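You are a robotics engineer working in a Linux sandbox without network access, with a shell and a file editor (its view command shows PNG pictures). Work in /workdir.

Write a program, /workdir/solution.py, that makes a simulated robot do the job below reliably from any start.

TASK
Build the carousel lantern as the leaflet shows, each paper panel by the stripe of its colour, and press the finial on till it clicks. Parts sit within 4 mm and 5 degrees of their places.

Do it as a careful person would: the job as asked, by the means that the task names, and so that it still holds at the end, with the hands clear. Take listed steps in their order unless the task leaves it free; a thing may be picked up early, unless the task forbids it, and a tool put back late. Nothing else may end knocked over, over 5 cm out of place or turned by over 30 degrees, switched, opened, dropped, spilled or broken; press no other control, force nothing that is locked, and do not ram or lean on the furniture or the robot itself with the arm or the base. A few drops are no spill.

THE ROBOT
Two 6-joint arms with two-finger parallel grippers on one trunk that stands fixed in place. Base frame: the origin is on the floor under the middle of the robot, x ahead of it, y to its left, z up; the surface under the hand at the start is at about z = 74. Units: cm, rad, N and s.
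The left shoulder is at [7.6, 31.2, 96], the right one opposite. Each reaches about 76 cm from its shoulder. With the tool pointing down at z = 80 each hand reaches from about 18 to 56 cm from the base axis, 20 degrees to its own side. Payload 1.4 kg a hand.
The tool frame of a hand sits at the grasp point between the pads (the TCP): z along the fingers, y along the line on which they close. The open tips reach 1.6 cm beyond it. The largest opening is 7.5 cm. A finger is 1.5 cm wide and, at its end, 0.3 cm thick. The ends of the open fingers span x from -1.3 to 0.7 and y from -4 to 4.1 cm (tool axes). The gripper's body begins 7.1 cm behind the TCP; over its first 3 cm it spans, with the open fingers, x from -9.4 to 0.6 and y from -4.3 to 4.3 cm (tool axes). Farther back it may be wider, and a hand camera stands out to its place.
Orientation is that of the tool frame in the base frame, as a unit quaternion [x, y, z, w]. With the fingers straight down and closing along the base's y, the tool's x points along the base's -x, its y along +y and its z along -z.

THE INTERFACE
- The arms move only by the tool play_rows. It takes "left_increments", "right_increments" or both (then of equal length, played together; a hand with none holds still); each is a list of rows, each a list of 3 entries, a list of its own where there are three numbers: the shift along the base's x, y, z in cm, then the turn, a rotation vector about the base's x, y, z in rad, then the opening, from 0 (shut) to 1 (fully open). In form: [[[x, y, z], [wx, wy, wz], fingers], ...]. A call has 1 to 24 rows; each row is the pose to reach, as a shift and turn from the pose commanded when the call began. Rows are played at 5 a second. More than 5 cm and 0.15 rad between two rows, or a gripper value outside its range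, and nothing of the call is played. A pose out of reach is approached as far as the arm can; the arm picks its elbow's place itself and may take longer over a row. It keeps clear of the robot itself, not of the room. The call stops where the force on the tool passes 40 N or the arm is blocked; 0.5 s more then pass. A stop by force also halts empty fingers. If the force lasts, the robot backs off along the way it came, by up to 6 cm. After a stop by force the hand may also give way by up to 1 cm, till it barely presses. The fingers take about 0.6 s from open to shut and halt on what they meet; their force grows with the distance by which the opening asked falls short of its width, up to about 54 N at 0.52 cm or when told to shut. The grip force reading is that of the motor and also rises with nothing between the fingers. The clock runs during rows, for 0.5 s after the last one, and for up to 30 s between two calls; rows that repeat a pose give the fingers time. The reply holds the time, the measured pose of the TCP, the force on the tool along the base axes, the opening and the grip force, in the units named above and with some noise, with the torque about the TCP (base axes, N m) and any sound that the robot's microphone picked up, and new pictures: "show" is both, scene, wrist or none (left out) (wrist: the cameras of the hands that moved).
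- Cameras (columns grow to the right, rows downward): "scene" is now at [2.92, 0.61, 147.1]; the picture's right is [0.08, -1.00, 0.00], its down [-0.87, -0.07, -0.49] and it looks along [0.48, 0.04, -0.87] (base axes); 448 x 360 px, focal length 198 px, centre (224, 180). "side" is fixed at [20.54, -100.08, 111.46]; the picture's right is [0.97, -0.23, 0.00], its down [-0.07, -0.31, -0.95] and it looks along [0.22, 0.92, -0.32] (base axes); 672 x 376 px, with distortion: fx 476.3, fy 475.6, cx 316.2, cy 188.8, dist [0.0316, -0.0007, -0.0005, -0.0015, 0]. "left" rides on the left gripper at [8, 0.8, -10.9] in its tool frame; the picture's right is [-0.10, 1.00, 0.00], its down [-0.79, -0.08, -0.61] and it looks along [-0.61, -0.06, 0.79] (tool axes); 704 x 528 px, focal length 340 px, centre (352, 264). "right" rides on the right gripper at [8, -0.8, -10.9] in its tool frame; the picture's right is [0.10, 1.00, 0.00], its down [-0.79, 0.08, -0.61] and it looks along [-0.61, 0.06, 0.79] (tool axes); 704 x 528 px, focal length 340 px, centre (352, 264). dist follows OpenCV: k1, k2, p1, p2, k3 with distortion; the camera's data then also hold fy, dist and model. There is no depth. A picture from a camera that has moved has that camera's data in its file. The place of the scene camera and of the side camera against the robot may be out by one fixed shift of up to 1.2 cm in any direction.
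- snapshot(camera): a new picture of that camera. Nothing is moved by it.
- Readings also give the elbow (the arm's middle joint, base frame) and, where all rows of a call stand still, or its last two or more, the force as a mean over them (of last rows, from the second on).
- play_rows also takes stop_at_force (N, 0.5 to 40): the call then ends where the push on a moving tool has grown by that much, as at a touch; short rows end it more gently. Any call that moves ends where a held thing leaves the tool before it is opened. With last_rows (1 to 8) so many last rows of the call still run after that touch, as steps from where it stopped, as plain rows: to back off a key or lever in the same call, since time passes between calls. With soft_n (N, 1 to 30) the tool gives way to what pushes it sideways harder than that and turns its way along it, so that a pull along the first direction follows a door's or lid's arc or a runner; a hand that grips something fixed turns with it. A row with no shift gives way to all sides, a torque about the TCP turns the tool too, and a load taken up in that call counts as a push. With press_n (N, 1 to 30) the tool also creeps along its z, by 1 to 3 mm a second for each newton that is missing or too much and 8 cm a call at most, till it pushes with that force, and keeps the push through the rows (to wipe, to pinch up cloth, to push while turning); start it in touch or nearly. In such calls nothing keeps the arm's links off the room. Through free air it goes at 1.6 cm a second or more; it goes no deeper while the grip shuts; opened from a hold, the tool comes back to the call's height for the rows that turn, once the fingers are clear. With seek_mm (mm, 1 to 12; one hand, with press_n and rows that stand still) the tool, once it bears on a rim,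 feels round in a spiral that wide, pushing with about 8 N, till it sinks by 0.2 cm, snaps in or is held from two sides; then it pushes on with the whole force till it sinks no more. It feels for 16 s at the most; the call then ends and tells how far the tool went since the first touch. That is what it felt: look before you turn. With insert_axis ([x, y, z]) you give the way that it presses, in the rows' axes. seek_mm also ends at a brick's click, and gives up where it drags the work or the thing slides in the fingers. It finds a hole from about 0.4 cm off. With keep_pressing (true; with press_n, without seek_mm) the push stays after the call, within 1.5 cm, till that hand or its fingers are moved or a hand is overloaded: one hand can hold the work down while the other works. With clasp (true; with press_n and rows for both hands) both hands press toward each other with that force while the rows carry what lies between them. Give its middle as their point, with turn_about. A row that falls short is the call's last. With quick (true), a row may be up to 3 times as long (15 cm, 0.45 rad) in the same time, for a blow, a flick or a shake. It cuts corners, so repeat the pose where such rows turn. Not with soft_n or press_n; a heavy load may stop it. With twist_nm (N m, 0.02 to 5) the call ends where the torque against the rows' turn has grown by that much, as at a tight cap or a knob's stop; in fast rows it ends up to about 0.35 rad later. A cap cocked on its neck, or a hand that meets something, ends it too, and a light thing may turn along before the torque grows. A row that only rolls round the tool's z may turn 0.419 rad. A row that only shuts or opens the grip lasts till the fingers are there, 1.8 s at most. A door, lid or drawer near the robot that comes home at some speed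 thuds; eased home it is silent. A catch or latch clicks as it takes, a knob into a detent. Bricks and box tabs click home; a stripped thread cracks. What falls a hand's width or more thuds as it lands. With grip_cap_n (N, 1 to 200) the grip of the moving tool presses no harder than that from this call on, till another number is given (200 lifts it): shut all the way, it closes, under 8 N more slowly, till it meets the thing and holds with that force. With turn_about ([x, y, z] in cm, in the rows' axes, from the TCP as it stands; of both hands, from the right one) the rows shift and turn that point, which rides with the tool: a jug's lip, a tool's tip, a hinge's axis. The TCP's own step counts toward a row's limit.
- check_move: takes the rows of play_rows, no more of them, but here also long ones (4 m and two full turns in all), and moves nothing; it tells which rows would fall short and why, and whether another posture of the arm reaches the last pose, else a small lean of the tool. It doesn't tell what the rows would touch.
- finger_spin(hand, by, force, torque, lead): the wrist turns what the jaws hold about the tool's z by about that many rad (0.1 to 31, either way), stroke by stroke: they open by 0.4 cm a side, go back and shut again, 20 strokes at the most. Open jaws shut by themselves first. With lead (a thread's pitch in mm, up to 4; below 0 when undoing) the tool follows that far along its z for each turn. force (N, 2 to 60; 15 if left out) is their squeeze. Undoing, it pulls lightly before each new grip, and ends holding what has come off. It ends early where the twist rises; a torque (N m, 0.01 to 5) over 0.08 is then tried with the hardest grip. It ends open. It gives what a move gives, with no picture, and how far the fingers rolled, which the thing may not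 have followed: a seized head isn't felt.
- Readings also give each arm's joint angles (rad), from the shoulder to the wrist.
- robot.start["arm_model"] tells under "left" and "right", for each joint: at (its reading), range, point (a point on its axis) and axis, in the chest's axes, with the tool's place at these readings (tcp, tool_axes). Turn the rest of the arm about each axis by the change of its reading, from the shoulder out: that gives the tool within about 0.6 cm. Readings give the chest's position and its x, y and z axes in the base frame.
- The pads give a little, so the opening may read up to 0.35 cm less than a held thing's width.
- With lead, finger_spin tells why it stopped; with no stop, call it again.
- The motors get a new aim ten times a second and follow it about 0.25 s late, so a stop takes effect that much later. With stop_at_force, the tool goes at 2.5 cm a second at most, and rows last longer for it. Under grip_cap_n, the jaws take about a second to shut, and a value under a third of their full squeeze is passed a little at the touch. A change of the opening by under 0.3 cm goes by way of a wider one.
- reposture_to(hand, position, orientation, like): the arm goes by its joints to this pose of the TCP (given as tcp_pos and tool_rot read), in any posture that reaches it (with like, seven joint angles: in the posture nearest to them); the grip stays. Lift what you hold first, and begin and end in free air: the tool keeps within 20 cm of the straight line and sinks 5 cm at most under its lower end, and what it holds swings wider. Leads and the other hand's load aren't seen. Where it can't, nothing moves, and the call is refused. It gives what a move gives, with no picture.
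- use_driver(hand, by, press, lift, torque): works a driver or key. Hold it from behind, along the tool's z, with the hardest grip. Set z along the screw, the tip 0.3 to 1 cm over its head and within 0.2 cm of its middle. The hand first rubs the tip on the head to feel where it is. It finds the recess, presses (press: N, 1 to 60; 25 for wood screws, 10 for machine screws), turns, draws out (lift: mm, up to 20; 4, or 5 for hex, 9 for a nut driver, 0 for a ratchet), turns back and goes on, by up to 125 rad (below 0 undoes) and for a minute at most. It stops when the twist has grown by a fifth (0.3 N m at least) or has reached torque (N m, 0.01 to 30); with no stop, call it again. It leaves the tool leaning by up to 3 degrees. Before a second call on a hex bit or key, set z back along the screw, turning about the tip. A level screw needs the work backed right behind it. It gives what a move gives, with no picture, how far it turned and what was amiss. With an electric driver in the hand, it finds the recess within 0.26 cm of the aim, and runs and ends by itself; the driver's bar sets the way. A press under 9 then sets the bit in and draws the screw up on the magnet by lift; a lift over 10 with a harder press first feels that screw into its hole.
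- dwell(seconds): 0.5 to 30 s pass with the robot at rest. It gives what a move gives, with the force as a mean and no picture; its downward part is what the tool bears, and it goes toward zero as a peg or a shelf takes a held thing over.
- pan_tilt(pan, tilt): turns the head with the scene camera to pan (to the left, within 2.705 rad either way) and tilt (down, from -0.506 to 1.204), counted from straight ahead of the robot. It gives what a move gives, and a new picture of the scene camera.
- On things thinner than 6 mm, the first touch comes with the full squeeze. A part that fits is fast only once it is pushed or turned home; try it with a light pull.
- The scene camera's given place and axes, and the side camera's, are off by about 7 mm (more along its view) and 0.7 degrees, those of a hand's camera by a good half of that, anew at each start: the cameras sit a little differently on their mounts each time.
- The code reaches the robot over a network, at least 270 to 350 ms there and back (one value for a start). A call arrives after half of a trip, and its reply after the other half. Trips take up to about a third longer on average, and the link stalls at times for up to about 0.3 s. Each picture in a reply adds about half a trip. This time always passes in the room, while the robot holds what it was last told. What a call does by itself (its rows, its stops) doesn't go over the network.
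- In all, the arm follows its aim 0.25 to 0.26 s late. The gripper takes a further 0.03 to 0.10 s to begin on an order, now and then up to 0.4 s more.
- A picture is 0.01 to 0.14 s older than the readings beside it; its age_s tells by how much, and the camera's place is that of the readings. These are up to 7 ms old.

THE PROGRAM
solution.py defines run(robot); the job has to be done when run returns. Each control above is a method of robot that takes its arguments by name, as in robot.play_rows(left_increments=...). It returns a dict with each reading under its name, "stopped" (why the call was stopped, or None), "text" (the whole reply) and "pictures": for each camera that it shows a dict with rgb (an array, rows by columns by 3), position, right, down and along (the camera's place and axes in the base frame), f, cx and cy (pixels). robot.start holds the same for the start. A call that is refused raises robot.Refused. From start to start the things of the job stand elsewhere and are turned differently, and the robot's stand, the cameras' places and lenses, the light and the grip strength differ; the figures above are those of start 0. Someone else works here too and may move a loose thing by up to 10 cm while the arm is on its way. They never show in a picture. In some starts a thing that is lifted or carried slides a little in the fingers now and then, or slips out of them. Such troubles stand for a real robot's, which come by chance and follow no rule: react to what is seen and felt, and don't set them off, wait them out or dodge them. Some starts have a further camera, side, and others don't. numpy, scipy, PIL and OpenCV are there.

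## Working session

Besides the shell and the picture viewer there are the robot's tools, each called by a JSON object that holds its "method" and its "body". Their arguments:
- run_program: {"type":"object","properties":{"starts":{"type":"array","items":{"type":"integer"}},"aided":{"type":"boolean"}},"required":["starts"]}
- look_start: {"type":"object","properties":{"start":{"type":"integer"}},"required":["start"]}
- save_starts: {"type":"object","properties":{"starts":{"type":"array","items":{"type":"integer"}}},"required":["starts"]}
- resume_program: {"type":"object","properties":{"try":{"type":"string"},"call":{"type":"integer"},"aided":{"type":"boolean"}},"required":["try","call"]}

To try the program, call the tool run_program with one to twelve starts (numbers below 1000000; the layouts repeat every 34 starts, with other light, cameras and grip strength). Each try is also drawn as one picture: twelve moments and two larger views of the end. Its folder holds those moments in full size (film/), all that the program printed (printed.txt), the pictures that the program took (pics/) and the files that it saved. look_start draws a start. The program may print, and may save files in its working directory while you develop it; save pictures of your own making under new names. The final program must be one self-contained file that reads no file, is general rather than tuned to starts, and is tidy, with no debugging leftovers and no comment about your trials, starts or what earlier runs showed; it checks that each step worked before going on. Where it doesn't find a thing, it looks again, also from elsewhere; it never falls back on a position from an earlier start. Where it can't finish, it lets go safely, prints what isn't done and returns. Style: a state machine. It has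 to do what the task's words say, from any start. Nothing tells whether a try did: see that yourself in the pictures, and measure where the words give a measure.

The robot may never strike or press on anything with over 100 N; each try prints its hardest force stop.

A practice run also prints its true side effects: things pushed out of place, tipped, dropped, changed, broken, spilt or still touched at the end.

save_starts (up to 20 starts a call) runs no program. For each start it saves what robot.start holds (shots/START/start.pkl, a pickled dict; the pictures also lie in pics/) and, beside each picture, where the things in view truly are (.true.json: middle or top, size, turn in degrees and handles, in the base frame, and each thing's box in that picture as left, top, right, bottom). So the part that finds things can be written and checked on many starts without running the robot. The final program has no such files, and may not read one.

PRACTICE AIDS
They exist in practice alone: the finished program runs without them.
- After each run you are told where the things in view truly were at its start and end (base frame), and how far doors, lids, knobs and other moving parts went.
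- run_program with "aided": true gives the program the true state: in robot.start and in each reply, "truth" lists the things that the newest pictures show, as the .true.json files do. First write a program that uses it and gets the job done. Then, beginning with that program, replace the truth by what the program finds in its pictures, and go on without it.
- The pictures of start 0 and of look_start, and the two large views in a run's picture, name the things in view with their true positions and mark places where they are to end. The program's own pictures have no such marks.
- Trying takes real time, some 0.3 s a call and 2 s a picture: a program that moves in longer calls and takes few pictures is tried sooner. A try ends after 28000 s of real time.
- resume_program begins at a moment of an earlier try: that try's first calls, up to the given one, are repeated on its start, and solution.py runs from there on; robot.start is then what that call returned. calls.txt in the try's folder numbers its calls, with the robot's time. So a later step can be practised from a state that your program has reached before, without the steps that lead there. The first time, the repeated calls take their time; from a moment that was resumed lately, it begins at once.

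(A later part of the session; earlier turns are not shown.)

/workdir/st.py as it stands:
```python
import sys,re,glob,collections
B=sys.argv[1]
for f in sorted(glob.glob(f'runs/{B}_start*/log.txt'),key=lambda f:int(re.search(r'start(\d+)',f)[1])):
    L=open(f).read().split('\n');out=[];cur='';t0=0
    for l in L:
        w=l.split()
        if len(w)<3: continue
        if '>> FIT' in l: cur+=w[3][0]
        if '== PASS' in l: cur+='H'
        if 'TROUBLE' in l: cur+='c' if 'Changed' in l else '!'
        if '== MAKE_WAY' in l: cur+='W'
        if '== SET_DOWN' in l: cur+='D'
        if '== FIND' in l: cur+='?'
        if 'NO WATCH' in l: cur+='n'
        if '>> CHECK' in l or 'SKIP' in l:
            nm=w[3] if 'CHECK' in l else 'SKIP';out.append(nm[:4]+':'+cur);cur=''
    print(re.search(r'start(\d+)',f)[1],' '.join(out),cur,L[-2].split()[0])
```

{"method": "run_program", "body": {"starts": [8,25,26,27,28,29,30,31,32,33,45,54]}}

```text
start 8: the program ran to its end; ended at 1938 s after 1214 calls; force stops 0; side effects: none; picture: runs/016_start8/film.png
truly, at the start (base frame, cm): lantern base middle [52.5, -10.5, 75.4], turned -88.0 degrees; grooved post middle [42.8, 15.5, 83.0], turned -90.0 degrees; grooved post middle [48.6, 15.5, 83.0], turned -90.0 degrees; grooved post middle [54.4, 15.5, 83.0], turned -90.0 degrees; grooved post middle [60.2, 15.5, 83.0], turned -90.0 degrees; green paper panel middle [43.0, 28.0, 81.2], turned -90.0 degrees; red paper panel middle [48.8, 28.0, 81.2], turned -90.0 degrees; blue paper panel middle [54.6, 28.0, 81.2], turned -90.0 degrees; yellow paper panel middle [60.4, 28.0, 81.2], turned -90.0 degrees; tea light middle [44.4, 42.9, 74.9], turned 114.0 degrees; tea light middle [33.9, -2.9,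 74.9], turned 118.0 degrees; bamboo spindle middle [60.2, 8.0, 80.4], turned -90.0 degrees; carp carousel middle [49.6, -34.4, 77.6], turned -29.0 degrees; top frame middle [52.9, -54.7, 76.6], turned 27.0 degrees; lotus finial middle [37.9, -18.2, 76.0], turned -40.0 degrees; bamboo board middle [51.5, 19.5, 75.6], turned -90.0 degrees
truly, at the end (base frame, cm): lantern base middle [45.1, -10.6, 75.4], turned -86.0 degrees; grooved post middle [52.5, -17.1, 83.0], turned 94.0 degrees; grooved post middle [51.6, -3.1, 83.1], turned -176.0 degrees; grooved post middle [38.5, -18.0, 83.1], turned 4.0 degrees; grooved post middle [37.6, -4.0, 83.0], turned -86.0 degrees; green paper panel middle [52.1, -10.1, 83.2], turned -87.0 degrees; red paper panel middle [38.0, -11.0, 83.2], turned -86.0 degrees; blue paper panel middle [44.7, -3.5, 83.2], turned 3.0 degrees; yellow paper panel middle [45.5, -17.5, 83.2], turned 4.0 degrees; tea light middle [44.9, -7.0, 77.1], turned 67.0 degrees; tea light middle [45.3, -14.1, 77.1], turned 7.0 degrees; bamboo spindle middle [45.1, -10.6, 80.4], turned -166.0 degrees; carp carousel middle [45.1, -10.5, 85.3], turned -22.0 degrees; top frame middle [45.1, -10.5, 90.7], turned 93.0 degrees; lotus finial middle [45.1, -10.5, 92.7], turned -37.0 degrees; bamboo board middle [51.5, -43.5, 77.3], turned -90.0 degrees
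The lantern is built and the finial has clicked.

start 25: the program ran to its end; ended at 1287 s after 822 calls; force stops 0; side effects: none; picture: runs/016_start25/film.png
truly, at the start (base frame, cm): lantern base middle [43.7, -7.7, 75.4], turned -84.0 degrees; grooved post middle [32.8, 20.5, 83.0], turned -90.0 degrees; grooved post middle [38.6, 20.5, 83.0], turned -90.0 degrees; grooved post middle [44.4, 20.5, 83.0], turned -90.0 degrees; grooved post middle [50.2, 20.5, 83.0], turned -90.0 degrees; green paper panel middle [33.0, 33.0, 81.2], turned -90.0 degrees; red paper panel middle [38.8, 33.0, 81.2], turned -90.0 degrees; blue paper panel middle [44.6, 33.0, 81.2], turned -90.0 degrees; yellow paper panel middle [50.4, 33.0, 81.2], turned -90.0 degrees; tea light middle [22.4, 26.0, 74.9], turned -25.0 degrees; tea light middle [24.4, 11.8, 74.9], turned -39.0 degrees; bamboo spindle middle [50.2, 13.0, 80.4], turned -90.0 degrees; carp carousel middle [44.1, -27.6, 79.9], turned -94.0 degrees; top frame middle [37.1, -50.0, 76.5], turned 52.0 degrees; lotus finial middle [34.0, -23.6, 76.8], turned -50.0 degrees; bamboo board middle [41.5, 24.5, 75.6], turned -90.0 degrees
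truly, at the end (base frame, cm): lantern base middle [41.8, -8.2, 75.4], turned -84.0 degrees; grooved post middle [49.4, -14.4, 83.0], turned 96.0 degrees; grooved post middle [48.1, -0.4, 83.1], turned -174.0 degrees; grooved post middle [35.5, -15.9, 83.1], turned 6.0 degrees; grooved post middle [34.1, -1.9, 83.0], turned -84.0 degrees; green paper panel middle [48.7, -7.5, 83.2], turned -85.0 degrees; red paper panel middle [34.8, -8.8, 83.2], turned 96.0 degrees; blue paper panel middle [41.1, -1.2, 83.2], turned 6.0 degrees; yellow paper panel middle [23.3, 0.6, 74.2], turned -76.0 degrees; tea light middle [41.5, -4.6, 77.1], turned -37.0 degrees; tea light middle [42.2, -11.7, 77.1], turned 167.0 degrees; bamboo spindle middle [41.8, -8.2, 80.4], turned -157.0 degrees; carp carousel middle [41.8, -8.1, 85.3], turned -87.0 degrees; top frame middle [41.8, -8.1, 90.7], turned -174.0 degrees; lotus finial middle [41.8, -8.1, 92.7], turned -57.0 degrees; bamboo board middle [38.7, -37.8, 77.3], turned -94.0 degrees
Not done: yellow panel (no hand can bring the yellow panel to its place).

start 26: the program ran to its end; ended at 1392 s after 877 calls; force stops 0; side effects: none; picture: runs/016_start26/film.png
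truly, at the start (base frame, cm): lantern base middle [47.9, -4.3, 75.4], turned -92.0 degrees; grooved post middle [42.8, 25.5, 83.0], turned -90.0 degrees; grooved post middle [48.6, 25.5, 83.0], turned -90.0 degrees; grooved post middle [54.4, 25.5, 83.0], turned -90.0 degrees; grooved post middle [60.2, 25.5, 83.0], turned -90.0 degrees; green paper panel middle [43.0, 38.0, 81.2], turned -90.0 degrees; red paper panel middle [48.8, 38.0, 81.2], turned -90.0 degrees; blue paper panel middle [54.6, 38.0, 81.2], turned -90.0 degrees; yellow paper panel middle [60.4, 38.0, 81.2], turned -90.0 degrees; tea light middle [35.6, 13.2, 74.9], turned -127.0 degrees; tea light middle [71.0, 27.8, 74.9], turned -5.0 degrees; bamboo spindle middle [60.2, 18.0, 80.4], turned -90.0 degrees; carp carousel middle [54.1, -23.3, 79.9], turned -90.0 degrees; top frame middle [52.6, -46.7, 76.5], turned -40.0 degrees; lotus finial middle [43.4, -30.3, 76.8], turned -21.0 degrees; bamboo board middle [49.5, -33.8, 77.3], turned -90.0 degrees
truly, at the end (base frame, cm): lantern base middle [47.1, -4.2, 75.4], turned -93.0 degrees; grooved post middle [53.8, -11.5, 83.1], turned 88.0 degrees; grooved post middle [54.5, 2.5, 83.0], turned 178.0 degrees; grooved post middle [39.8, -10.9, 83.1], turned -2.0 degrees; grooved post middle [40.4, 3.1, 83.0], turned -92.0 degrees; green paper panel middle [54.1, -4.5, 83.2], turned 87.0 degrees; red paper panel middle [40.1, -3.9, 83.2], turned 87.0 degrees; blue paper panel middle [47.5, 2.8, 83.2], turned 178.0 degrees; yellow paper panel middle [46.9, -11.2, 83.2], turned 178.0 degrees; tea light middle [47.3, -0.7, 77.1], turned -126.0 degrees; tea light middle [47.1, -7.8, 77.1], turned -113.0 degrees; bamboo spindle middle [47.1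, -4.2, 80.4], turned -179.0 degrees; carp carousel middle [47.1, -4.2, 85.3], turned -67.0 degrees; top frame middle [47.1, -4.2, 90.7], turned -92.0 degrees; lotus finial middle [47.1, -4.2, 92.7], turned -39.0 degrees; bamboo board middle [49.5, -33.8, 77.3], turned -90.0 degrees
The lantern is built and the finial has clicked.

start 27: the program ran to its end; ended at 1370 s after 794 calls; force stops 0; side effects: none; picture: runs/016_start27/film.png
truly, at the start (base frame, cm): lantern base middle [32.9, -10.4, 75.4], turned -178.0 degrees; grooved post middle [32.8, 15.5, 83.0], turned -90.0 degrees; grooved post middle [38.6, 15.5, 83.0], turned -90.0 degrees; grooved post middle [44.4, 15.5, 83.0], turned -90.0 degrees; grooved post middle [50.2, 15.5, 83.0], turned -90.0 degrees; green paper panel middle [33.0, 28.0, 81.2], turned -90.0 degrees; red paper panel middle [38.8, 28.0, 81.2], turned -90.0 degrees; blue paper panel middle [44.6, 28.0, 81.2], turned -90.0 degrees; yellow paper panel middle [50.4, 28.0, 81.2], turned -90.0 degrees; tea light middle [31.6, 40.4, 74.9], turned 127.0 degrees; tea light middle [59.6, 16.1, 74.9], turned 176.0 degrees; bamboo spindle middle [50.2, 8.0, 80.4], turned -90.0 degrees; carp carousel middle [41.2, -32.1, 77.8], turned 147.0 degrees; top frame middle [48.6, -55.3, 76.6], turned 174.0 degrees; lotus finial middle [26.0, -25.3, 76.0], turned -1.0 degrees; bamboo board middle [41.5, 19.5, 75.6], turned -90.0 degrees
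truly, at the end (base frame, cm): lantern base middle [32.9, -10.4, 75.4], turned -178.0 degrees; grooved post middle [40.2, -17.2, 83.0], turned 92.0 degrees; grooved post middle [39.6, -3.1, 83.1], turned -178.0 degrees; grooved post middle [26.2, -17.7, 83.1], turned 2.0 degrees; grooved post middle [25.6, -3.7, 83.0], turned -88.0 degrees; green paper panel middle [33.2, -17.4, 83.2], turned -178.0 degrees; red paper panel middle [32.6, -3.4, 83.2], turned 2.0 degrees; blue paper panel middle [39.9, -10.2, 83.2], turned -88.0 degrees; yellow paper panel middle [25.9, -10.7, 83.2], turned -88.0 degrees; tea light middle [29.3, -10.6, 77.1], turned 66.0 degrees; tea light middle [36.5, -10.4, 77.1], turned 119.0 degrees; bamboo spindle middle [32.9, -10.4, 80.4], turned -118.0 degrees; carp carousel middle [32.9, -10.4, 85.3], turned 89.0 degrees; top frame middle [33.0, -10.5, 90.7], turned -178.0 degrees; lotus finial middle [33.0, -10.5, 92.7], turned -165.0 degrees; bamboo board middle [42.8, -43.4, 77.3], turned -93.0 degrees
The lantern is built and the finial has clicked.

start 28: the program ran to its end; ended at 1461 s after 893 calls; force stops 0; side effects: none; picture: runs/016_start28/film.png
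truly, at the start (base frame, cm): lantern base middle [45.3, -12.2, 75.4], turned 92.0 degrees; grooved post middle [36.9, 16.4, 83.0], turned -93.0 degrees; grooved post middle [42.7, 16.1, 83.0], turned -93.0 degrees; grooved post middle [48.5, 15.7, 83.0], turned -93.0 degrees; grooved post middle [54.3, 15.4, 83.0], turned -93.0 degrees; green paper panel middle [37.8, 28.9, 81.2], turned -93.0 degrees; red paper panel middle [43.6, 28.5, 81.2], turned -93.0 degrees; blue paper panel middle [49.4, 28.2, 81.2], turned -93.0 degrees; yellow paper panel middle [55.1, 27.9, 81.2], turned -93.0 degrees; tea light middle [33.2, 27.4, 75.6], turned 6.0 degrees; tea light middle [30.1, -19.8, 74.9], turned -39.0 degrees; bamboo spindle middle [53.9, 7.9, 80.4], turned -93.0 degrees; carp carousel middle [47.3, -32.2, 79.9], turned -80.0 degrees; top frame middle [38.8, -52.2, 76.6], turned -163.0 degrees; lotus finial middle [31.9, -30.9, 76.8], turned -108.0 degrees; bamboo board middle [45.8, 19.9, 75.6], turned -93.0 degrees
truly, at the end (base frame, cm): lantern base middle [43.3, -12.2, 75.4], turned 92.0 degrees; grooved post middle [50.7, -18.9, 83.0], turned 92.0 degrees; grooved post middle [50.1, -4.9, 83.1], turned -178.0 degrees; grooved post middle [36.6, -19.5, 83.1], turned 2.0 degrees; grooved post middle [36.0, -5.5, 83.0], turned -88.0 degrees; green paper panel middle [36.4, -12.4, 83.2], turned -88.0 degrees; red paper panel middle [50.4, -11.8, 83.2], turned -88.0 degrees; blue paper panel middle [43.7, -19.2, 83.2], turned 2.0 degrees; yellow paper panel middle [43.1, -5.2, 83.2], turned -178.0 degrees; tea light middle [43.3, -8.6, 77.1], turned -144.0 degrees; tea light middle [43.6, -15.8, 77.1], turned -57.0 degrees; bamboo spindle middle [43.4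, -12.2, 80.4], turned -46.0 degrees; carp carousel middle [43.4, -12.1, 85.3], turned -136.0 degrees; top frame middle [43.3, -12.2, 90.7], turned 2.0 degrees; lotus finial middle [43.3, -12.2, 92.7], turned -135.0 degrees; bamboo board middle [44.6, -43.3, 77.3], turned -80.0 degrees
The lantern is built and the finial has clicked.

start 29: the program ran to its end; ended at 2025 s after 1272 calls; force stops 0; side effects: none; picture: runs/016_start29/film.png
truly, at the start (base frame, cm): lantern base middle [47.1, -15.8, 75.4], turned -96.0 degrees; grooved post middle [37.8, 10.5, 83.0], turned -90.0 degrees; grooved post middle [43.6, 10.5, 83.0], turned -90.0 degrees; grooved post middle [49.4, 10.5, 83.0], turned -90.0 degrees; grooved post middle [55.2, 10.5, 83.0], turned -90.0 degrees; green paper panel middle [38.0, 23.0, 81.2], turned -90.0 degrees; red paper panel middle [43.8, 23.0, 81.2], turned -90.0 degrees; blue paper panel middle [49.6, 23.0, 81.2], turned -90.0 degrees; yellow paper panel middle [55.4, 23.0, 81.2], turned -90.0 degrees; tea light middle [62.0, 14.7, 74.9], turned -132.0 degrees; tea light middle [39.2, 2.0, 75.7], turned -150.0 degrees; bamboo spindle middle [55.2, 3.0, 80.4], turned -90.0 degrees; carp carousel middle [51.2, -38.4, 79.9], turned -86.0 degrees; top frame middle [50.3, -57.5, 76.6], turned 2.0 degrees; lotus finial middle [30.6, -22.6, 76.0], turned -7.0 degrees; bamboo board middle [46.5, 14.5, 75.6], turned -90.0 degrees
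truly, at the end (base frame, cm): lantern base middle [44.8, -16.4, 75.4], turned -97.0 degrees; grooved post middle [50.8, -24.2, 83.0], turned 83.0 degrees; grooved post middle [52.7, -10.3, 83.1], turned 173.0 degrees; grooved post middle [37.0, -22.4, 83.1], turned -7.0 degrees; grooved post middle [38.8, -8.5, 83.0], turned -97.0 degrees; green paper panel middle [51.7, -17.3, 83.2], turned -98.0 degrees; red paper panel middle [37.8, -15.4, 83.2], turned -97.0 degrees; blue paper panel middle [45.7, -9.4, 83.2], turned 173.0 degrees; yellow paper panel middle [43.9, -23.3, 83.2], turned 173.0 degrees; tea light middle [45.3, -12.7, 77.1], turned 144.0 degrees; tea light middle [44.4, -19.9, 77.1], turned -51.0 degrees; bamboo spindle middle [44.8, -16.4, 80.4], turned -21.0 degrees; carp carousel middle [44.8, -16.4, 85.3], turned -105.0 degrees; top frame middle [44.9, -16.3, 90.7], turned 83.0 degrees; lotus finial middle [44.9, -16.3, 92.7], turned 2.0 degrees; bamboo board middle [47.5, -49.2, 77.3], turned -86.0 degrees
Not done: blue panel (it has shifted since it was placed).

start 30: the program ran to its end; ended at 1380 s after 864 calls; force stops 0; side effects: none; picture: runs/016_start30/film.png
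truly, at the start (base frame, cm): lantern base middle [54.8, -3.0, 75.4], turned -100.0 degrees; grooved post middle [42.8, 25.5, 83.0], turned -90.0 degrees; grooved post middle [48.6, 25.5, 83.0], turned -90.0 degrees; grooved post middle [54.4, 25.5, 83.0], turned -90.0 degrees; grooved post middle [60.2, 25.5, 83.0], turned -90.0 degrees; green paper panel middle [43.0, 38.0, 81.2], turned -90.0 degrees; red paper panel middle [48.8, 38.0, 81.2], turned -90.0 degrees; blue paper panel middle [54.6, 38.0, 81.2], turned -90.0 degrees; yellow paper panel middle [60.4, 38.0, 81.2], turned -90.0 degrees; tea light middle [35.6, -2.8, 74.9], turned -36.0 degrees; tea light middle [36.1, 18.2, 74.9], turned -57.0 degrees; bamboo spindle middle [60.2, 18.0, 80.4], turned -90.0 degrees; carp carousel middle [53.2, -24.4, 79.9], turned -96.0 degrees; top frame middle [43.7, -39.5, 76.6], turned 77.0 degrees; lotus finial middle [44.5, -19.1, 76.8], turned -55.0 degrees; bamboo board middle [47.7, -34.4, 77.3], turned -96.0 degrees
truly, at the end (base frame, cm): lantern base middle [47.8, -4.3, 75.4], turned -104.0 degrees; grooved post middle [52.9, -12.8, 83.1], turned 76.0 degrees; grooved post middle [56.3, 0.9, 83.0], turned 166.0 degrees; grooved post middle [39.3, -9.4, 83.0], turned -14.0 degrees; grooved post middle [42.7, 4.3, 83.1], turned -104.0 degrees; green paper panel middle [54.6, -5.9, 83.2], turned 76.0 degrees; red paper panel middle [41.0, -2.5, 83.2], turned 76.0 degrees; blue paper panel middle [49.5, 2.6, 83.2], turned 166.0 degrees; yellow paper panel middle [46.1, -11.0, 83.2], turned 166.0 degrees; tea light middle [47.1, -7.7, 77.1], turned 23.0 degrees; tea light middle [48.8, -0.8, 77.1], turned -113.0 degrees; bamboo spindle middle [47.8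, -4.2, 80.4], turned -177.0 degrees; carp carousel middle [47.8, -4.2, 85.3], turned -109.0 degrees; top frame middle [47.8, -4.2, 90.7], turned 76.0 degrees; lotus finial middle [47.8, -4.2, 92.7], turned -53.0 degrees; bamboo board middle [47.7, -34.4, 77.3], turned -96.0 degrees
The lantern is built and the finial has clicked.

start 31: the program ran to its end; ended at 1401 s after 861 calls; force stops 0; side effects: none; picture: runs/016_start31/film.png
truly, at the start (base frame, cm): lantern base middle [49.4, -6.7, 75.4], turned 88.0 degrees; grooved post middle [37.8, 20.5, 83.0], turned -90.0 degrees; grooved post middle [43.6, 20.5, 83.0], turned -90.0 degrees; grooved post middle [49.4, 20.5, 83.0], turned -90.0 degrees; grooved post middle [55.2, 20.5, 83.0], turned -90.0 degrees; green paper panel middle [38.0, 33.0, 81.2], turned -90.0 degrees; red paper panel middle [43.8, 33.0, 81.2], turned -90.0 degrees; blue paper panel middle [49.6, 33.0, 81.2], turned -90.0 degrees; yellow paper panel middle [55.4, 33.0, 81.2], turned -90.0 degrees; tea light middle [33.4, -1.8, 74.9], turned 6.0 degrees; tea light middle [30.1, 30.4, 74.9], turned -171.0 degrees; bamboo spindle middle [55.2, 13.0, 80.4], turned -90.0 degrees; carp carousel middle [51.6, -27.9, 79.9], turned -91.0 degrees; top frame middle [52.7, -51.2, 76.5], turned -92.0 degrees; lotus finial middle [31.2, -18.1, 76.0], turned -120.0 degrees; bamboo board middle [47.0, -38.3, 77.3], turned -91.0 degrees
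truly, at the end (base frame, cm): lantern base middle [48.3, -7.1, 75.4], turned 84.0 degrees; grooved post middle [54.5, -14.8, 83.0], turned 84.0 degrees; grooved post middle [55.9, -0.8, 83.1], turned 174.0 degrees; grooved post middle [40.6, -13.4, 83.0], turned -6.0 degrees; grooved post middle [42.0, 0.5, 83.1], turned -96.0 degrees; green paper panel middle [41.3, -6.4, 83.2], turned 84.0 degrees; red paper panel middle [55.2, -7.8, 83.2], turned 84.0 degrees; blue paper panel middle [47.5, -14.1, 83.2], turned -6.0 degrees; yellow paper panel middle [48.9, -0.2, 83.2], turned 174.0 degrees; tea light middle [47.9, -10.7, 77.1], turned 11.0 degrees; tea light middle [48.7, -3.6, 77.1], turned -116.0 degrees; bamboo spindle middle [48.3, -7.1, 80.4], turned -167.0 degrees; carp carousel middle [48.3, -7.1, 85.3], turned -65.0 degrees; top frame middle [48.3, -7.1, 90.7], turned -96.0 degrees; lotus finial middle [48.3, -7.1, 92.7], turned -130.0 degrees; bamboo board middle [47.0, -38.3, 77.3], turned -91.0 degrees
The lantern is built and the finial has clicked.

start 32: the program ran to its end; ended at 1286 s after 815 calls; force stops 0; side effects: none; picture: runs/016_start32/film.png
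truly, at the start (base frame, cm): lantern base middle [42.4, -10.1, 75.4], turned -88.0 degrees; grooved post middle [32.8, 15.5, 83.0], turned -90.0 degrees; grooved post middle [38.6, 15.5, 83.0], turned -90.0 degrees; grooved post middle [44.4, 15.5, 83.0], turned -90.0 degrees; grooved post middle [50.2, 15.5, 83.0], turned -90.0 degrees; green paper panel middle [33.0, 28.0, 81.2], turned -90.0 degrees; red paper panel middle [38.8, 28.0, 81.2], turned -90.0 degrees; blue paper panel middle [44.6, 28.0, 81.2], turned -90.0 degrees; yellow paper panel middle [50.4, 28.0, 81.2], turned -90.0 degrees; tea light middle [36.8, 8.7, 75.7], turned -102.0 degrees; tea light middle [25.4, 27.7, 74.9], turned 55.0 degrees; bamboo spindle middle [50.2, 8.0, 80.4], turned -90.0 degrees; carp carousel middle [42.8, -31.3, 77.6], turned 136.0 degrees; top frame middle [39.1, -51.1, 76.6], turned 145.0 degrees; lotus finial middle [25.5, -21.3, 76.0], turned 80.0 degrees; bamboo board middle [41.5, 19.5, 75.6], turned -90.0 degrees
truly, at the end (base frame, cm): lantern base middle [42.4, -10.1, 75.4], turned -88.0 degrees; grooved post middle [49.7, -16.9, 83.0], turned 92.0 degrees; grooved post middle [49.2, -2.9, 83.0], turned -178.0 degrees; grooved post middle [35.7, -17.4, 83.0], turned 2.0 degrees; grooved post middle [35.2, -3.3, 83.0], turned -88.0 degrees; green paper panel middle [49.4, -9.8, 83.2], turned -88.0 degrees; red paper panel middle [35.4, -10.3, 83.2], turned -88.0 degrees; blue paper panel middle [42.2, -3.1, 83.2], turned 2.0 degrees; yellow paper panel middle [42.7, -17.1, 83.2], turned -178.0 degrees; tea light middle [42.6, -13.6, 77.1], turned -80.0 degrees; tea light middle [42.3, -6.5, 77.1], turned -72.0 degrees; bamboo spindle middle [42.4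, -10.1, 80.4], turned -177.0 degrees; carp carousel middle [42.4, -10.1, 85.3], turned 138.0 degrees; top frame middle [42.5, -10.1, 90.7], turned -178.0 degrees; lotus finial middle [42.5, -10.1, 92.7], turned 30.0 degrees; bamboo board middle [42.9, -42.4, 77.3], turned -93.0 degrees
The lantern is built and the finial has clicked.

start 33: the program ran to its end; ended at 1420 s after 858 calls; force stops 0; side effects: none; picture: runs/016_start33/film.png
truly, at the start (base frame, cm): lantern base middle [43.8, -5.6, 75.4], turned -81.0 degrees; grooved post middle [37.8, 20.5, 83.0], turned -90.0 degrees; grooved post middle [43.6, 20.5, 83.0], turned -90.0 degrees; grooved post middle [49.4, 20.5, 83.0], turned -90.0 degrees; grooved post middle [55.2, 20.5, 83.0], turned -90.0 degrees; green paper panel middle [38.0, 33.0, 81.2], turned -90.0 degrees; red paper panel middle [43.8, 33.0, 81.2], turned -90.0 degrees; blue paper panel middle [49.6, 33.0, 81.2], turned -90.0 degrees; yellow paper panel middle [55.4, 33.0, 81.2], turned -90.0 degrees; tea light middle [66.1, 23.7, 74.9], turned -58.0 degrees; tea light middle [27.5, 15.5, 74.9], turned 146.0 degrees; bamboo spindle middle [55.2, 13.0, 80.4], turned -90.0 degrees; carp carousel middle [46.4, -25.8, 77.8], turned -40.0 degrees; top frame middle [42.5, -45.2, 76.6], turned 81.0 degrees; lotus finial middle [30.4, -31.2, 76.0], turned -146.0 degrees; bamboo board middle [46.5, 24.5, 75.6], turned -90.0 degrees
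truly, at the end (base frame, cm): lantern base middle [43.8, -5.6, 75.4], turned -81.0 degrees; grooved post middle [51.8, -11.4, 83.1], turned 99.0 degrees; grooved post middle [49.6, 2.4, 83.0], turned -171.0 degrees; grooved post middle [38.0, -13.7, 83.0], turned 9.0 degrees; grooved post middle [35.8, 0.2, 83.1], turned -81.0 degrees; green paper panel middle [50.7, -4.5, 83.2], turned -81.0 degrees; red paper panel middle [36.9, -6.7, 83.2], turned 99.0 degrees; blue paper panel middle [42.7, 1.3, 83.2], turned -171.0 degrees; yellow paper panel middle [45.0, -12.6, 83.2], turned 9.0 degrees; tea light middle [43.2, -2.2, 77.1], turned 4.0 degrees; tea light middle [44.4, -9.3, 77.1], turned 152.0 degrees; bamboo spindle middle [43.8, -5.6, 80.4], turned -171.0 degrees; carp carousel middle [43.8, -5.6, 85.3], turned -33.0 degrees; top frame middle [43.8, -5.6, 90.7], turned 99.0 degrees; lotus finial middle [43.8, -5.6, 92.7], turned -139.0 degrees; bamboo board middle [46.5, -38.5, 77.3], turned -90.0 degrees
The lantern is built and the finial has clicked.

start 45: the program ran to its end; ended at 1427 s after 912 calls; force stops 0; side effects: none; picture: runs/016_start45/film.png
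truly, at the start (base frame, cm): lantern base middle [43.1, -10.2, 75.4], turned -99.0 degrees; grooved post middle [32.8, 15.5, 83.0], turned -90.0 degrees; grooved post middle [38.6, 15.5, 83.0], turned -90.0 degrees; grooved post middle [44.4, 15.5, 83.0], turned -90.0 degrees; grooved post middle [50.2, 15.5, 83.0], turned -90.0 degrees; green paper panel middle [33.0, 28.0, 81.2], turned -90.0 degrees; red paper panel middle [38.8, 28.0, 81.2], turned -90.0 degrees; blue paper panel middle [44.6, 28.0, 81.2], turned -90.0 degrees; yellow paper panel middle [50.4, 28.0, 81.2], turned -90.0 degrees; tea light middle [28.2, 15.5, 75.4], turned 176.0 degrees; tea light middle [56.6, 20.4, 74.9], turned -56.0 degrees; bamboo spindle middle [50.2, 8.0, 80.4], turned -90.0 degrees; carp carousel middle [51.8, -34.0, 77.6], turned -95.0 degrees; top frame middle [36.3, -53.3, 76.6], turned 49.0 degrees; lotus finial middle [31.1, -34.2, 76.8], turned -18.0 degrees; bamboo board middle [41.5, 19.5, 75.6], turned -90.0 degrees
truly, at the end (base frame, cm): lantern base middle [43.1, -10.2, 75.4], turned -99.0 degrees; grooved post middle [49.0, -18.2, 83.1], turned 81.0 degrees; grooved post middle [51.2, -4.4, 83.0], turned 171.0 degrees; grooved post middle [35.1, -16.0, 83.0], turned -9.0 degrees; grooved post middle [37.3, -2.1, 83.1], turned -99.0 degrees; green paper panel middle [50.1, -11.3, 83.2], turned -99.0 degrees; red paper panel middle [36.2, -9.0, 83.2], turned -99.0 degrees; blue paper panel middle [44.3, -3.3, 83.2], turned -9.0 degrees; yellow paper panel middle [42.0, -17.1, 83.2], turned -9.0 degrees; tea light middle [42.5, -13.7, 77.1], turned -171.0 degrees; tea light middle [43.6, -6.6, 77.1], turned -58.0 degrees; bamboo spindle middle [43.1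, -10.2, 80.4], turned -173.0 degrees; carp carousel middle [43.1, -10.1, 85.3], turned -102.0 degrees; top frame middle [43.2, -10.1, 90.7], turned 171.0 degrees; lotus finial middle [43.2, -10.1, 92.7], turned -42.0 degrees; bamboo board middle [40.4, -41.8, 77.3], turned -95.0 degrees
The lantern is built and the finial has clicked.

start 54: the program ran to its end; ended at 1365 s after 854 calls; force stops 0; side effects: none; picture: runs/016_start54/film.png
truly, at the start (base frame, cm): lantern base middle [44.0, -14.1, 75.4], turned -94.0 degrees; grooved post middle [32.8, 15.5, 83.0], turned -90.0 degrees; grooved post middle [38.6, 15.5, 83.0], turned -90.0 degrees; grooved post middle [44.4, 15.5, 83.0], turned -90.0 degrees; grooved post middle [50.2, 15.5, 83.0], turned -90.0 degrees; green paper panel middle [33.0, 28.0, 81.2], turned -90.0 degrees; red paper panel middle [38.8, 28.0, 81.2], turned -90.0 degrees; blue paper panel middle [44.6, 28.0, 81.2], turned -90.0 degrees; yellow paper panel middle [50.4, 28.0, 81.2], turned -90.0 degrees; tea light middle [24.8, -18.5, 74.9], turned 158.0 degrees; tea light middle [25.2, 25.9, 74.9], turned 104.0 degrees; bamboo spindle middle [50.2, 8.0, 80.4], turned -90.0 degrees; carp carousel middle [46.0, -33.0, 79.9], turned -90.0 degrees; top frame middle [39.0, -53.8, 76.6], turned 47.0 degrees; lotus finial middle [25.0, -30.1, 76.0], turned 112.0 degrees; bamboo board middle [41.5, 19.5, 75.6], turned -90.0 degrees
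truly, at the end (base frame, cm): lantern base middle [44.0, -14.1, 75.4], turned -94.0 degrees; grooved post middle [50.5, -21.6, 83.0], turned 86.0 degrees; grooved post middle [51.5, -7.6, 83.0], turned 176.0 degrees; grooved post middle [36.5, -20.6, 83.1], turned -4.0 degrees; grooved post middle [37.5, -6.6, 83.0], turned -94.0 degrees; green paper panel middle [51.0, -14.6, 83.2], turned -94.0 degrees; red paper panel middle [37.0, -13.6, 83.2], turned -94.0 degrees; blue paper panel middle [44.5, -7.1, 83.2], turned -4.0 degrees; yellow paper panel middle [43.5, -21.1, 83.2], turned -4.0 degrees; tea light middle [43.7, -17.8, 77.1], turned -171.0 degrees; tea light middle [44.3, -10.6, 77.1], turned 95.0 degrees; bamboo spindle middle [44.0, -14.1, 80.4], turned 176.0 degrees; carp carousel middle [44.0, -14.1, 85.3], turned -95.0 degrees; top frame middle [44.0, -14.1, 90.7], turned 86.0 degrees; lotus finial middle [44.0, -14.1, 92.7], turned 107.0 degrees; bamboo board middle [41.5, -43.5, 77.3], turned -90.0 degrees
The lantern is built and the finial has clicked.
```

```bash
cd /workdir; python st.py 016 | cut -c1-420; grep -h "BARRED\|CHECKED\|NOTE" runs/016_*/log.txt | cut -c6-150 | sed 's/[0-9.]\+/N/g' | sort | uniq -c | sort -rn | head -20
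```

```text
8 tea:??p tea:cp spin:s caro:?p post:Hs post:s post:HHs post:s gree:!Hpr red:p blue:HHp yell:W?Hpr!prpcpr top:p fini:?p  1938
25 tea:??p tea:p spin:s caro:?p post:Hs post:s post:ssl post:s gree:p red:cp blue:p SKIP:H!D?W!?W!?W!?W!?W! top:p fini:p  1287
26 tea:??p tea:W?W?p spin:ss caro:?p post:Hs post:s post:s post:s gree:Hp red:p blue:p yell:cp top:p fini:p  1392
27 tea:???p tea:ps spin:s caro:p post:s post:s post:s post:s gree:p red:p blue:pr yell:p top:p fini:ps  1370
28 tea:?cp tea:psp spin:s caro:?p post:s post:s post:s post:s gree:prp red:prp blue:Hp yell:W?p top:p fini:p  1461
29 tea:?p tea:W?c?!!?p spin:ssssss!ss caro:?cp post:!!cs post:s post:s!s post:s gree:prp red:cp blue:cprp yell:p!cp top:p fini:p  2025
30 tea:??p tea:p spin:s caro:?p post:Hs post:s post:s post:s gree:Hprp red:p blue:p yell:W?p top:p fini:p  1380
31 tea:??ps tea:p spin:s caro:?p post:Hs post:s post:s post:s gree:p blue:Hp yell:p red:W?Hpr top:p fini:p  1401
32 tea:?p tea:p spin:s caro:p post:Hcs post:s post:s post:s gree:ccp red:p blue:p yell:Hp top:p fini:p  1286
33 tea:??p tea:p spin:s caro:p post:Hs post:s post:s post:s gree:Hp red:p blue:p yell:W?Hp top:p fini:p  1420
45 tea:??c?p tea:psps spin:s caro:p post:H!Hs post:s post:s post:s gree:p red:prp blue:p yell:Hp!p top:p fini:p  1427
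54 tea:??p tea:p spin:s caro:p post:Hs post:s post:s post:s gree:prpspr red:p blue:p yell:Hp top:p fini:p  1365
     12 NOTE call N play_rows ['heard: snap'] None
      6 CHECKED left hand would fall short: row N (row N: joint N at its end (N is at the shoulder); short by N cm and N rad; another posture of 
      3 CHECKED right hand would fall short: row N (row N: joint N at its end (N is at the shoulder); short by N cm and N rad; another posture of
      2 NOTE call N play_rows ['heard: thud'] None
      2 CHECKED right hand would fall short: row N, N, N, N, N, N (row N: joint N at its end (N is at the shoulder); short by N cm and N rad
      2 CHECKED right hand would fall short: row N, N (row N: joint N at its end (N is at the shoulder); short by N cm and N rad; another postur
      2 CHECKED left hand would fall short: row N, N (row N: joint N at its end (N is at the shoulder); short by N cm and N rad; another posture
      1 NOTE call N play_rows ['stopped in row N (left hand): the held thing left the tool; the commanded pose is now the measured one'] stopped in ro
      1 NOTE call N play_rows ['right hand out of reach, approached as far as the arm can: row N (row N: joint N at its end (N is at the shoulder); s
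      1 CHECKED right hand would fall short: row N, N, N, N, N, N, N, N, N (row N: joint N at its end (N is at the shoulder); short by N cm a
      1 CHECKED left hand would fall short: row N (row N: joint N at its end (N is at the shoulder); short by N cm and N rad; another posture of th
      1 CHECKED left hand would fall short: row N (row N: joint N at its end (N is at the shoulder); short by N cm and N rad; another posture of t
```

```bash
cd /workdir && grep -h "TROUBLE\|thud\|left the tool\|out of reach" runs/016_*/log.txt /dev/null -H | sed 's/runs.016_start//; s/.log.txt//' | cut -c1-200; echo; awk '$1>=880 && $1<=1060' runs/016_start25/log.txt | grep -v "nudge\|PIC\|guess\|slide" | cut -c1-150 | grep -n "yellow\|==\|way\|TROUBLE\|NOTE\|held\|set " | head -70
```

```text
25: 870 TROUBLE Changed('the rack has moved')
25:1074 TROUBLE Trouble('the right arm finds no way')
25:1087 NOTE call 702 play_rows ['heard: thud'] None
25:1091 NOTE call 704 play_rows ['heard: thud'] None
25:1124 TROUBLE Trouble('no hand can bring the yellow panel to its place')
25:1130 TROUBLE Trouble('no hand can bring the yellow panel to its place')
25:1136 TROUBLE Trouble('no hand can bring the yellow panel to its place')
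25:1142 TROUBLE Trouble('no hand can bring the yellow panel to its place')
25:1148 TROUBLE Trouble('no hand can bring the yellow panel to its place')
26:1146 TROUBLE Changed('the yellow panel has slid in the fingers')
28: 114 TROUBLE Changed('the finial has moved')
29: 273 TROUBLE Changed('the tea light 2 has moved')
29: 315 NOTE call 154 play_rows ['stopped in row 10 (left hand): the held thing left the tool; the commanded pose is now the measured one'] stopped in row 10 (left hand): the held thing left the tool;
29: 315 TROUBLE Trouble('the left arm was stopped on its way')
29: 315 TROUBLE Trouble('the tea light 2 has slipped out of the fingers')
29: 710 TROUBLE Trouble('the spindle does not go into its place')
29: 852 TROUBLE Changed('the tray has moved')
29: 940 TROUBLE Trouble('the fingers do not get round the post 1')
29: 975 NOTE call 568 play_rows ['right hand out of reach, approached as far as the arm can: row 17 (row 17: joint 4 at its end (1 is at the shoulder); short by 1.1 cm and 0.07 rad)'] None
29: 976 TROUBLE Trouble('the right arm was stopped on its way')
29: 991 TROUBLE Changed('the post 1 has slid in the fingers')
29:1187 TROUBLE Trouble('the post 3 sticks on its way down')
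29:1482 TROUBLE Changed('the red panel has slid in the fingers')
29:1550 TROUBLE Changed('the rack has moved')
29:1772 TROUBLE Trouble('the yellow panel sticks on its way down')
29:1790 TROUBLE Changed('the yellow panel has slid in the fingers')
32: 459 TROUBLE Changed('the post 1 has slid in the fingers')
32: 765 TROUBLE Changed('the base has moved')
32: 792 TROUBLE Changed('the base has moved')
45: 118 TROUBLE Changed('the tea light 1 has moved')
45: 552 TROUBLE Trouble('the fingers do not get round the post 1')
45:1202 TROUBLE Trouble('the yellow panel sticks on its way down')
8: 242 TROUBLE Changed('the tea light 2 has slid in the fingers')
8: 903 TROUBLE Trouble('the fingers do not get round the green panel')
8:1548 TROUBLE Trouble('the yellow panel sticks on its way down')
8:1645 TROUBLE Changed('the base has moved')

4: 883 held mm[-0.6 0.2 2.3] deg[0.3 -1.4 0.3]
5: 883 == BRING red panel cpu 118.58
6: 883 way 0.24 0.24 1 slack 0.00
18: 914 == FIT red panel cpu 125.77
42: 936 == SEAT red panel cpu 127.20
48: 940 == SEAT red panel cpu 127.49
54: 944 == SEAT red panel cpu 127.84
60: 948 == SEAT red panel cpu 128.23
65: 952 == RELEASE red panel cpu 128.55
66: 958 == CHECK red panel cpu 128.57
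72: 958 == CHOOSE red panel cpu 128.95
74: 958 == TAKE blue panel cpu 129.14
81: 977 set mm[-0.6 0.0 0.1] deg[-0.2 0.6 -0.3]
85: 982 held mm[-1.2 0.0 -0.4] deg[-0.9 -0.1 0.9]
86: 982 == BRING blue panel cpu 130.19
87: 982 way 0.57 0.57 1 slack 0.00
98:1002 == FIT blue panel cpu 132.45
116:1015 == SEAT blue panel cpu 133.60
122:1018 == SEAT blue panel cpu 134.07
128:1022 == SEAT blue panel cpu 134.52
134:1026 == SEAT blue panel cpu 135.02
140:1031 == RELEASE blue panel cpu 135.39
141:1037 == CHECK blue panel cpu 135.40
147:1037 == CHOOSE blue panel cpu 135.83
148:1037 pick yellow panel 24.04 left
149:1037 == TAKE yellow panel cpu 136.60
153:1050     see yellow panel 0.86 chi 0 len 432 sh 0.94 far 0.6 mm[0.2 -0.0 -0.0] deg[0.0 1.1 0.0]
155:1052     see yellow panel 0.84 chi 4 len 457 sh 0.94 far 0.6 mm[-0.1 -0.0 -0.1] deg[0.0 -0.0 -0.1]
156:1056 set mm[-1.3 0.9 -0.8] deg[0.1 -1.2 0.1]
157:1058 grip yellow panel 0.32 49.90
158:1058     see yellow panel 0.78 chi 0 len 403 sh 0.51 far 0.7 mm[0.6 1.4 -0.2] deg[0.6 -0.4 0.3]
```

```bash
cd /workdir && awk '$1>=1037 && $1<=1130' runs/016_start25/log.txt | grep -v "nudge\|guess\|slide" | cut -c1-150 | head -60
```

```text
1037 == CHECK blue panel cpu 135.40
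1037   PIC 281 left call 676
1037     see base 0.90 chi 1 len 1203 sh 0.40 far 1.2 mm[0.2 -0.4 1.0] deg[-0.1 -0.0 0.1]
1037     see blue panel 0.69 chi 0 len 364 sh 0.31 far 0.9 mm[-0.1 0.1 -1.4] deg[-0.0 0.1 -0.0]
1037   PIC 282 right call 677
1037     see base 0.88 chi 5 len 1513 sh 0.48 far 0.8 mm[0.3 -0.3 0.1] deg[0.0 -0.0 -0.1]
1037     see blue panel 0.98 chi 1 len 198 sh 0.36 far 1.0 mm[-0.0 -0.3 1.0] deg[0.4 0.1 -0.1]
1037 >> CHECK blue panel [True, True] mm[-1.9 1.1 0.3] deg[0.2 0.9 0.1]
1037 == CHOOSE blue panel cpu 135.83
1037 pick yellow panel 24.04 left
1037 == TAKE yellow panel cpu 136.60
1041   path left 3 gap 1.87 from 1.99
1047   PIC 283 left call 681
1047     see rack 0.87 chi 1 len 1238 sh 0.53 far 0.9 mm[0.4 -1.0 -0.0] deg[-0.1 -0.0 -0.0]
1050   PIC 284 left call 683
1050     see rack 0.84 chi 0 len 1431 sh 0.56 far 1.4 mm[-0.9 0.2 0.5] deg[-0.0 0.1 0.0]
1050     see yellow panel 0.86 chi 0 len 432 sh 0.94 far 0.6 mm[0.2 -0.0 -0.0] deg[0.0 1.1 0.0]
1052   PIC 285 left call 685
1052     see rack 0.85 chi 2 len 1540 sh 0.55 far 0.7 mm[0.8 0.2 0.0] deg[0.0 -0.1 -0.1]
1052     see yellow panel 0.84 chi 4 len 457 sh 0.94 far 0.6 mm[-0.1 -0.0 -0.1] deg[0.0 -0.0 -0.1]
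1056 set mm[-1.3 0.9 -0.8] deg[0.1 -1.2 0.1]
1058 grip yellow panel 0.32 49.90
1058   PIC 286 left call 689
1058     see yellow panel 0.78 chi 0 len 403 sh 0.51 far 0.7 mm[0.6 1.4 -0.2] deg[0.6 -0.4 0.3]
1061   PIC 287 left call 691
1061     see yellow panel 0.86 chi 0 len 285 sh 0.63 far 0.5 mm[0.2 1.8 -0.4] deg[0.5 -0.1 0.1]
1061 held mm[-0.7 -0.0 -1.1] deg[-0.1 -0.1 0.1]
1061 == BRING yellow panel cpu 137.87
1061 way inf 15.04 5 slack 1.00
1061 == PASS_ON yellow panel cpu 138.21
1061   path left 3 gap 3.35 from 0.89
1067   path right 2 gap 1.74 from 4.57
1071   PIC 288 right call 696
1071     see yellow panel 0.76 chi 1 len 948 sh 0.69 far 1.4 mm[-2.0 -2.6 1.0] deg[-1.2 0.1 -0.1]
1071   PIC 289 left call 697
1071     see yellow panel 0.75 chi 3 len 286 sh 0.62 far 0.8 mm[0.2 1.0 0.1] deg[0.2 0.0 -0.0]
1074   path right None gap 1.25 from 3.09
1074 TROUBLE Trouble('the right arm finds no way')
1074 == RECOVER yellow panel cpu 145.56
1074 == BRING yellow panel cpu 145.56
1074 way inf inf 1 slack 1.00
1074 == SET_DOWN yellow panel cpu 145.96
1087 NOTE call 702 play_rows ['heard: thud'] None
1087 == CHOOSE yellow panel cpu 146.09
1087 == FIND yellow panel cpu 146.09
1087 find yellow panel [34.3 -4.5 95.5]
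1087   path left 2 gap 3.58 from 2.51
1091 NOTE call 704 play_rows ['heard: thud'] None
1093   path right 2 gap 4.53 from 3.44
1097   PIC 290 right call 708
1097     see base 0.95 chi 0 len 1268 sh 0.68 far 0.3 mm[0.1 -0.4 0.0] deg[-0.0 -0.0 -0.0]
1097     see rack 0.94 chi 12 len 1073 sh 0.68 far 1.6 mm[1.2 -0.1 -0.3] deg[-0.0 -0.0 -0.1]
1097     MISS yellow panel 0.26 chi 0 len 789 sh 1.00 far 1.6 
1097   path left 2 gap 4.64 from 3.52
1102   path right 2 gap 4.41 from 4.52
1108   PIC 291 scene call 714
1108       try [26.6 -5.4 74.2] 90.00 0.90 0.28
1108     FOUND yellow panel 0.90 -0.18 True mm[259.8 -55.9 741.7] deg[-80.1 61.6 80.1]
1108 find yellow panel [24.3  0.6 74.2]
1111   path left 4 gap 4.48 from 4.66
```

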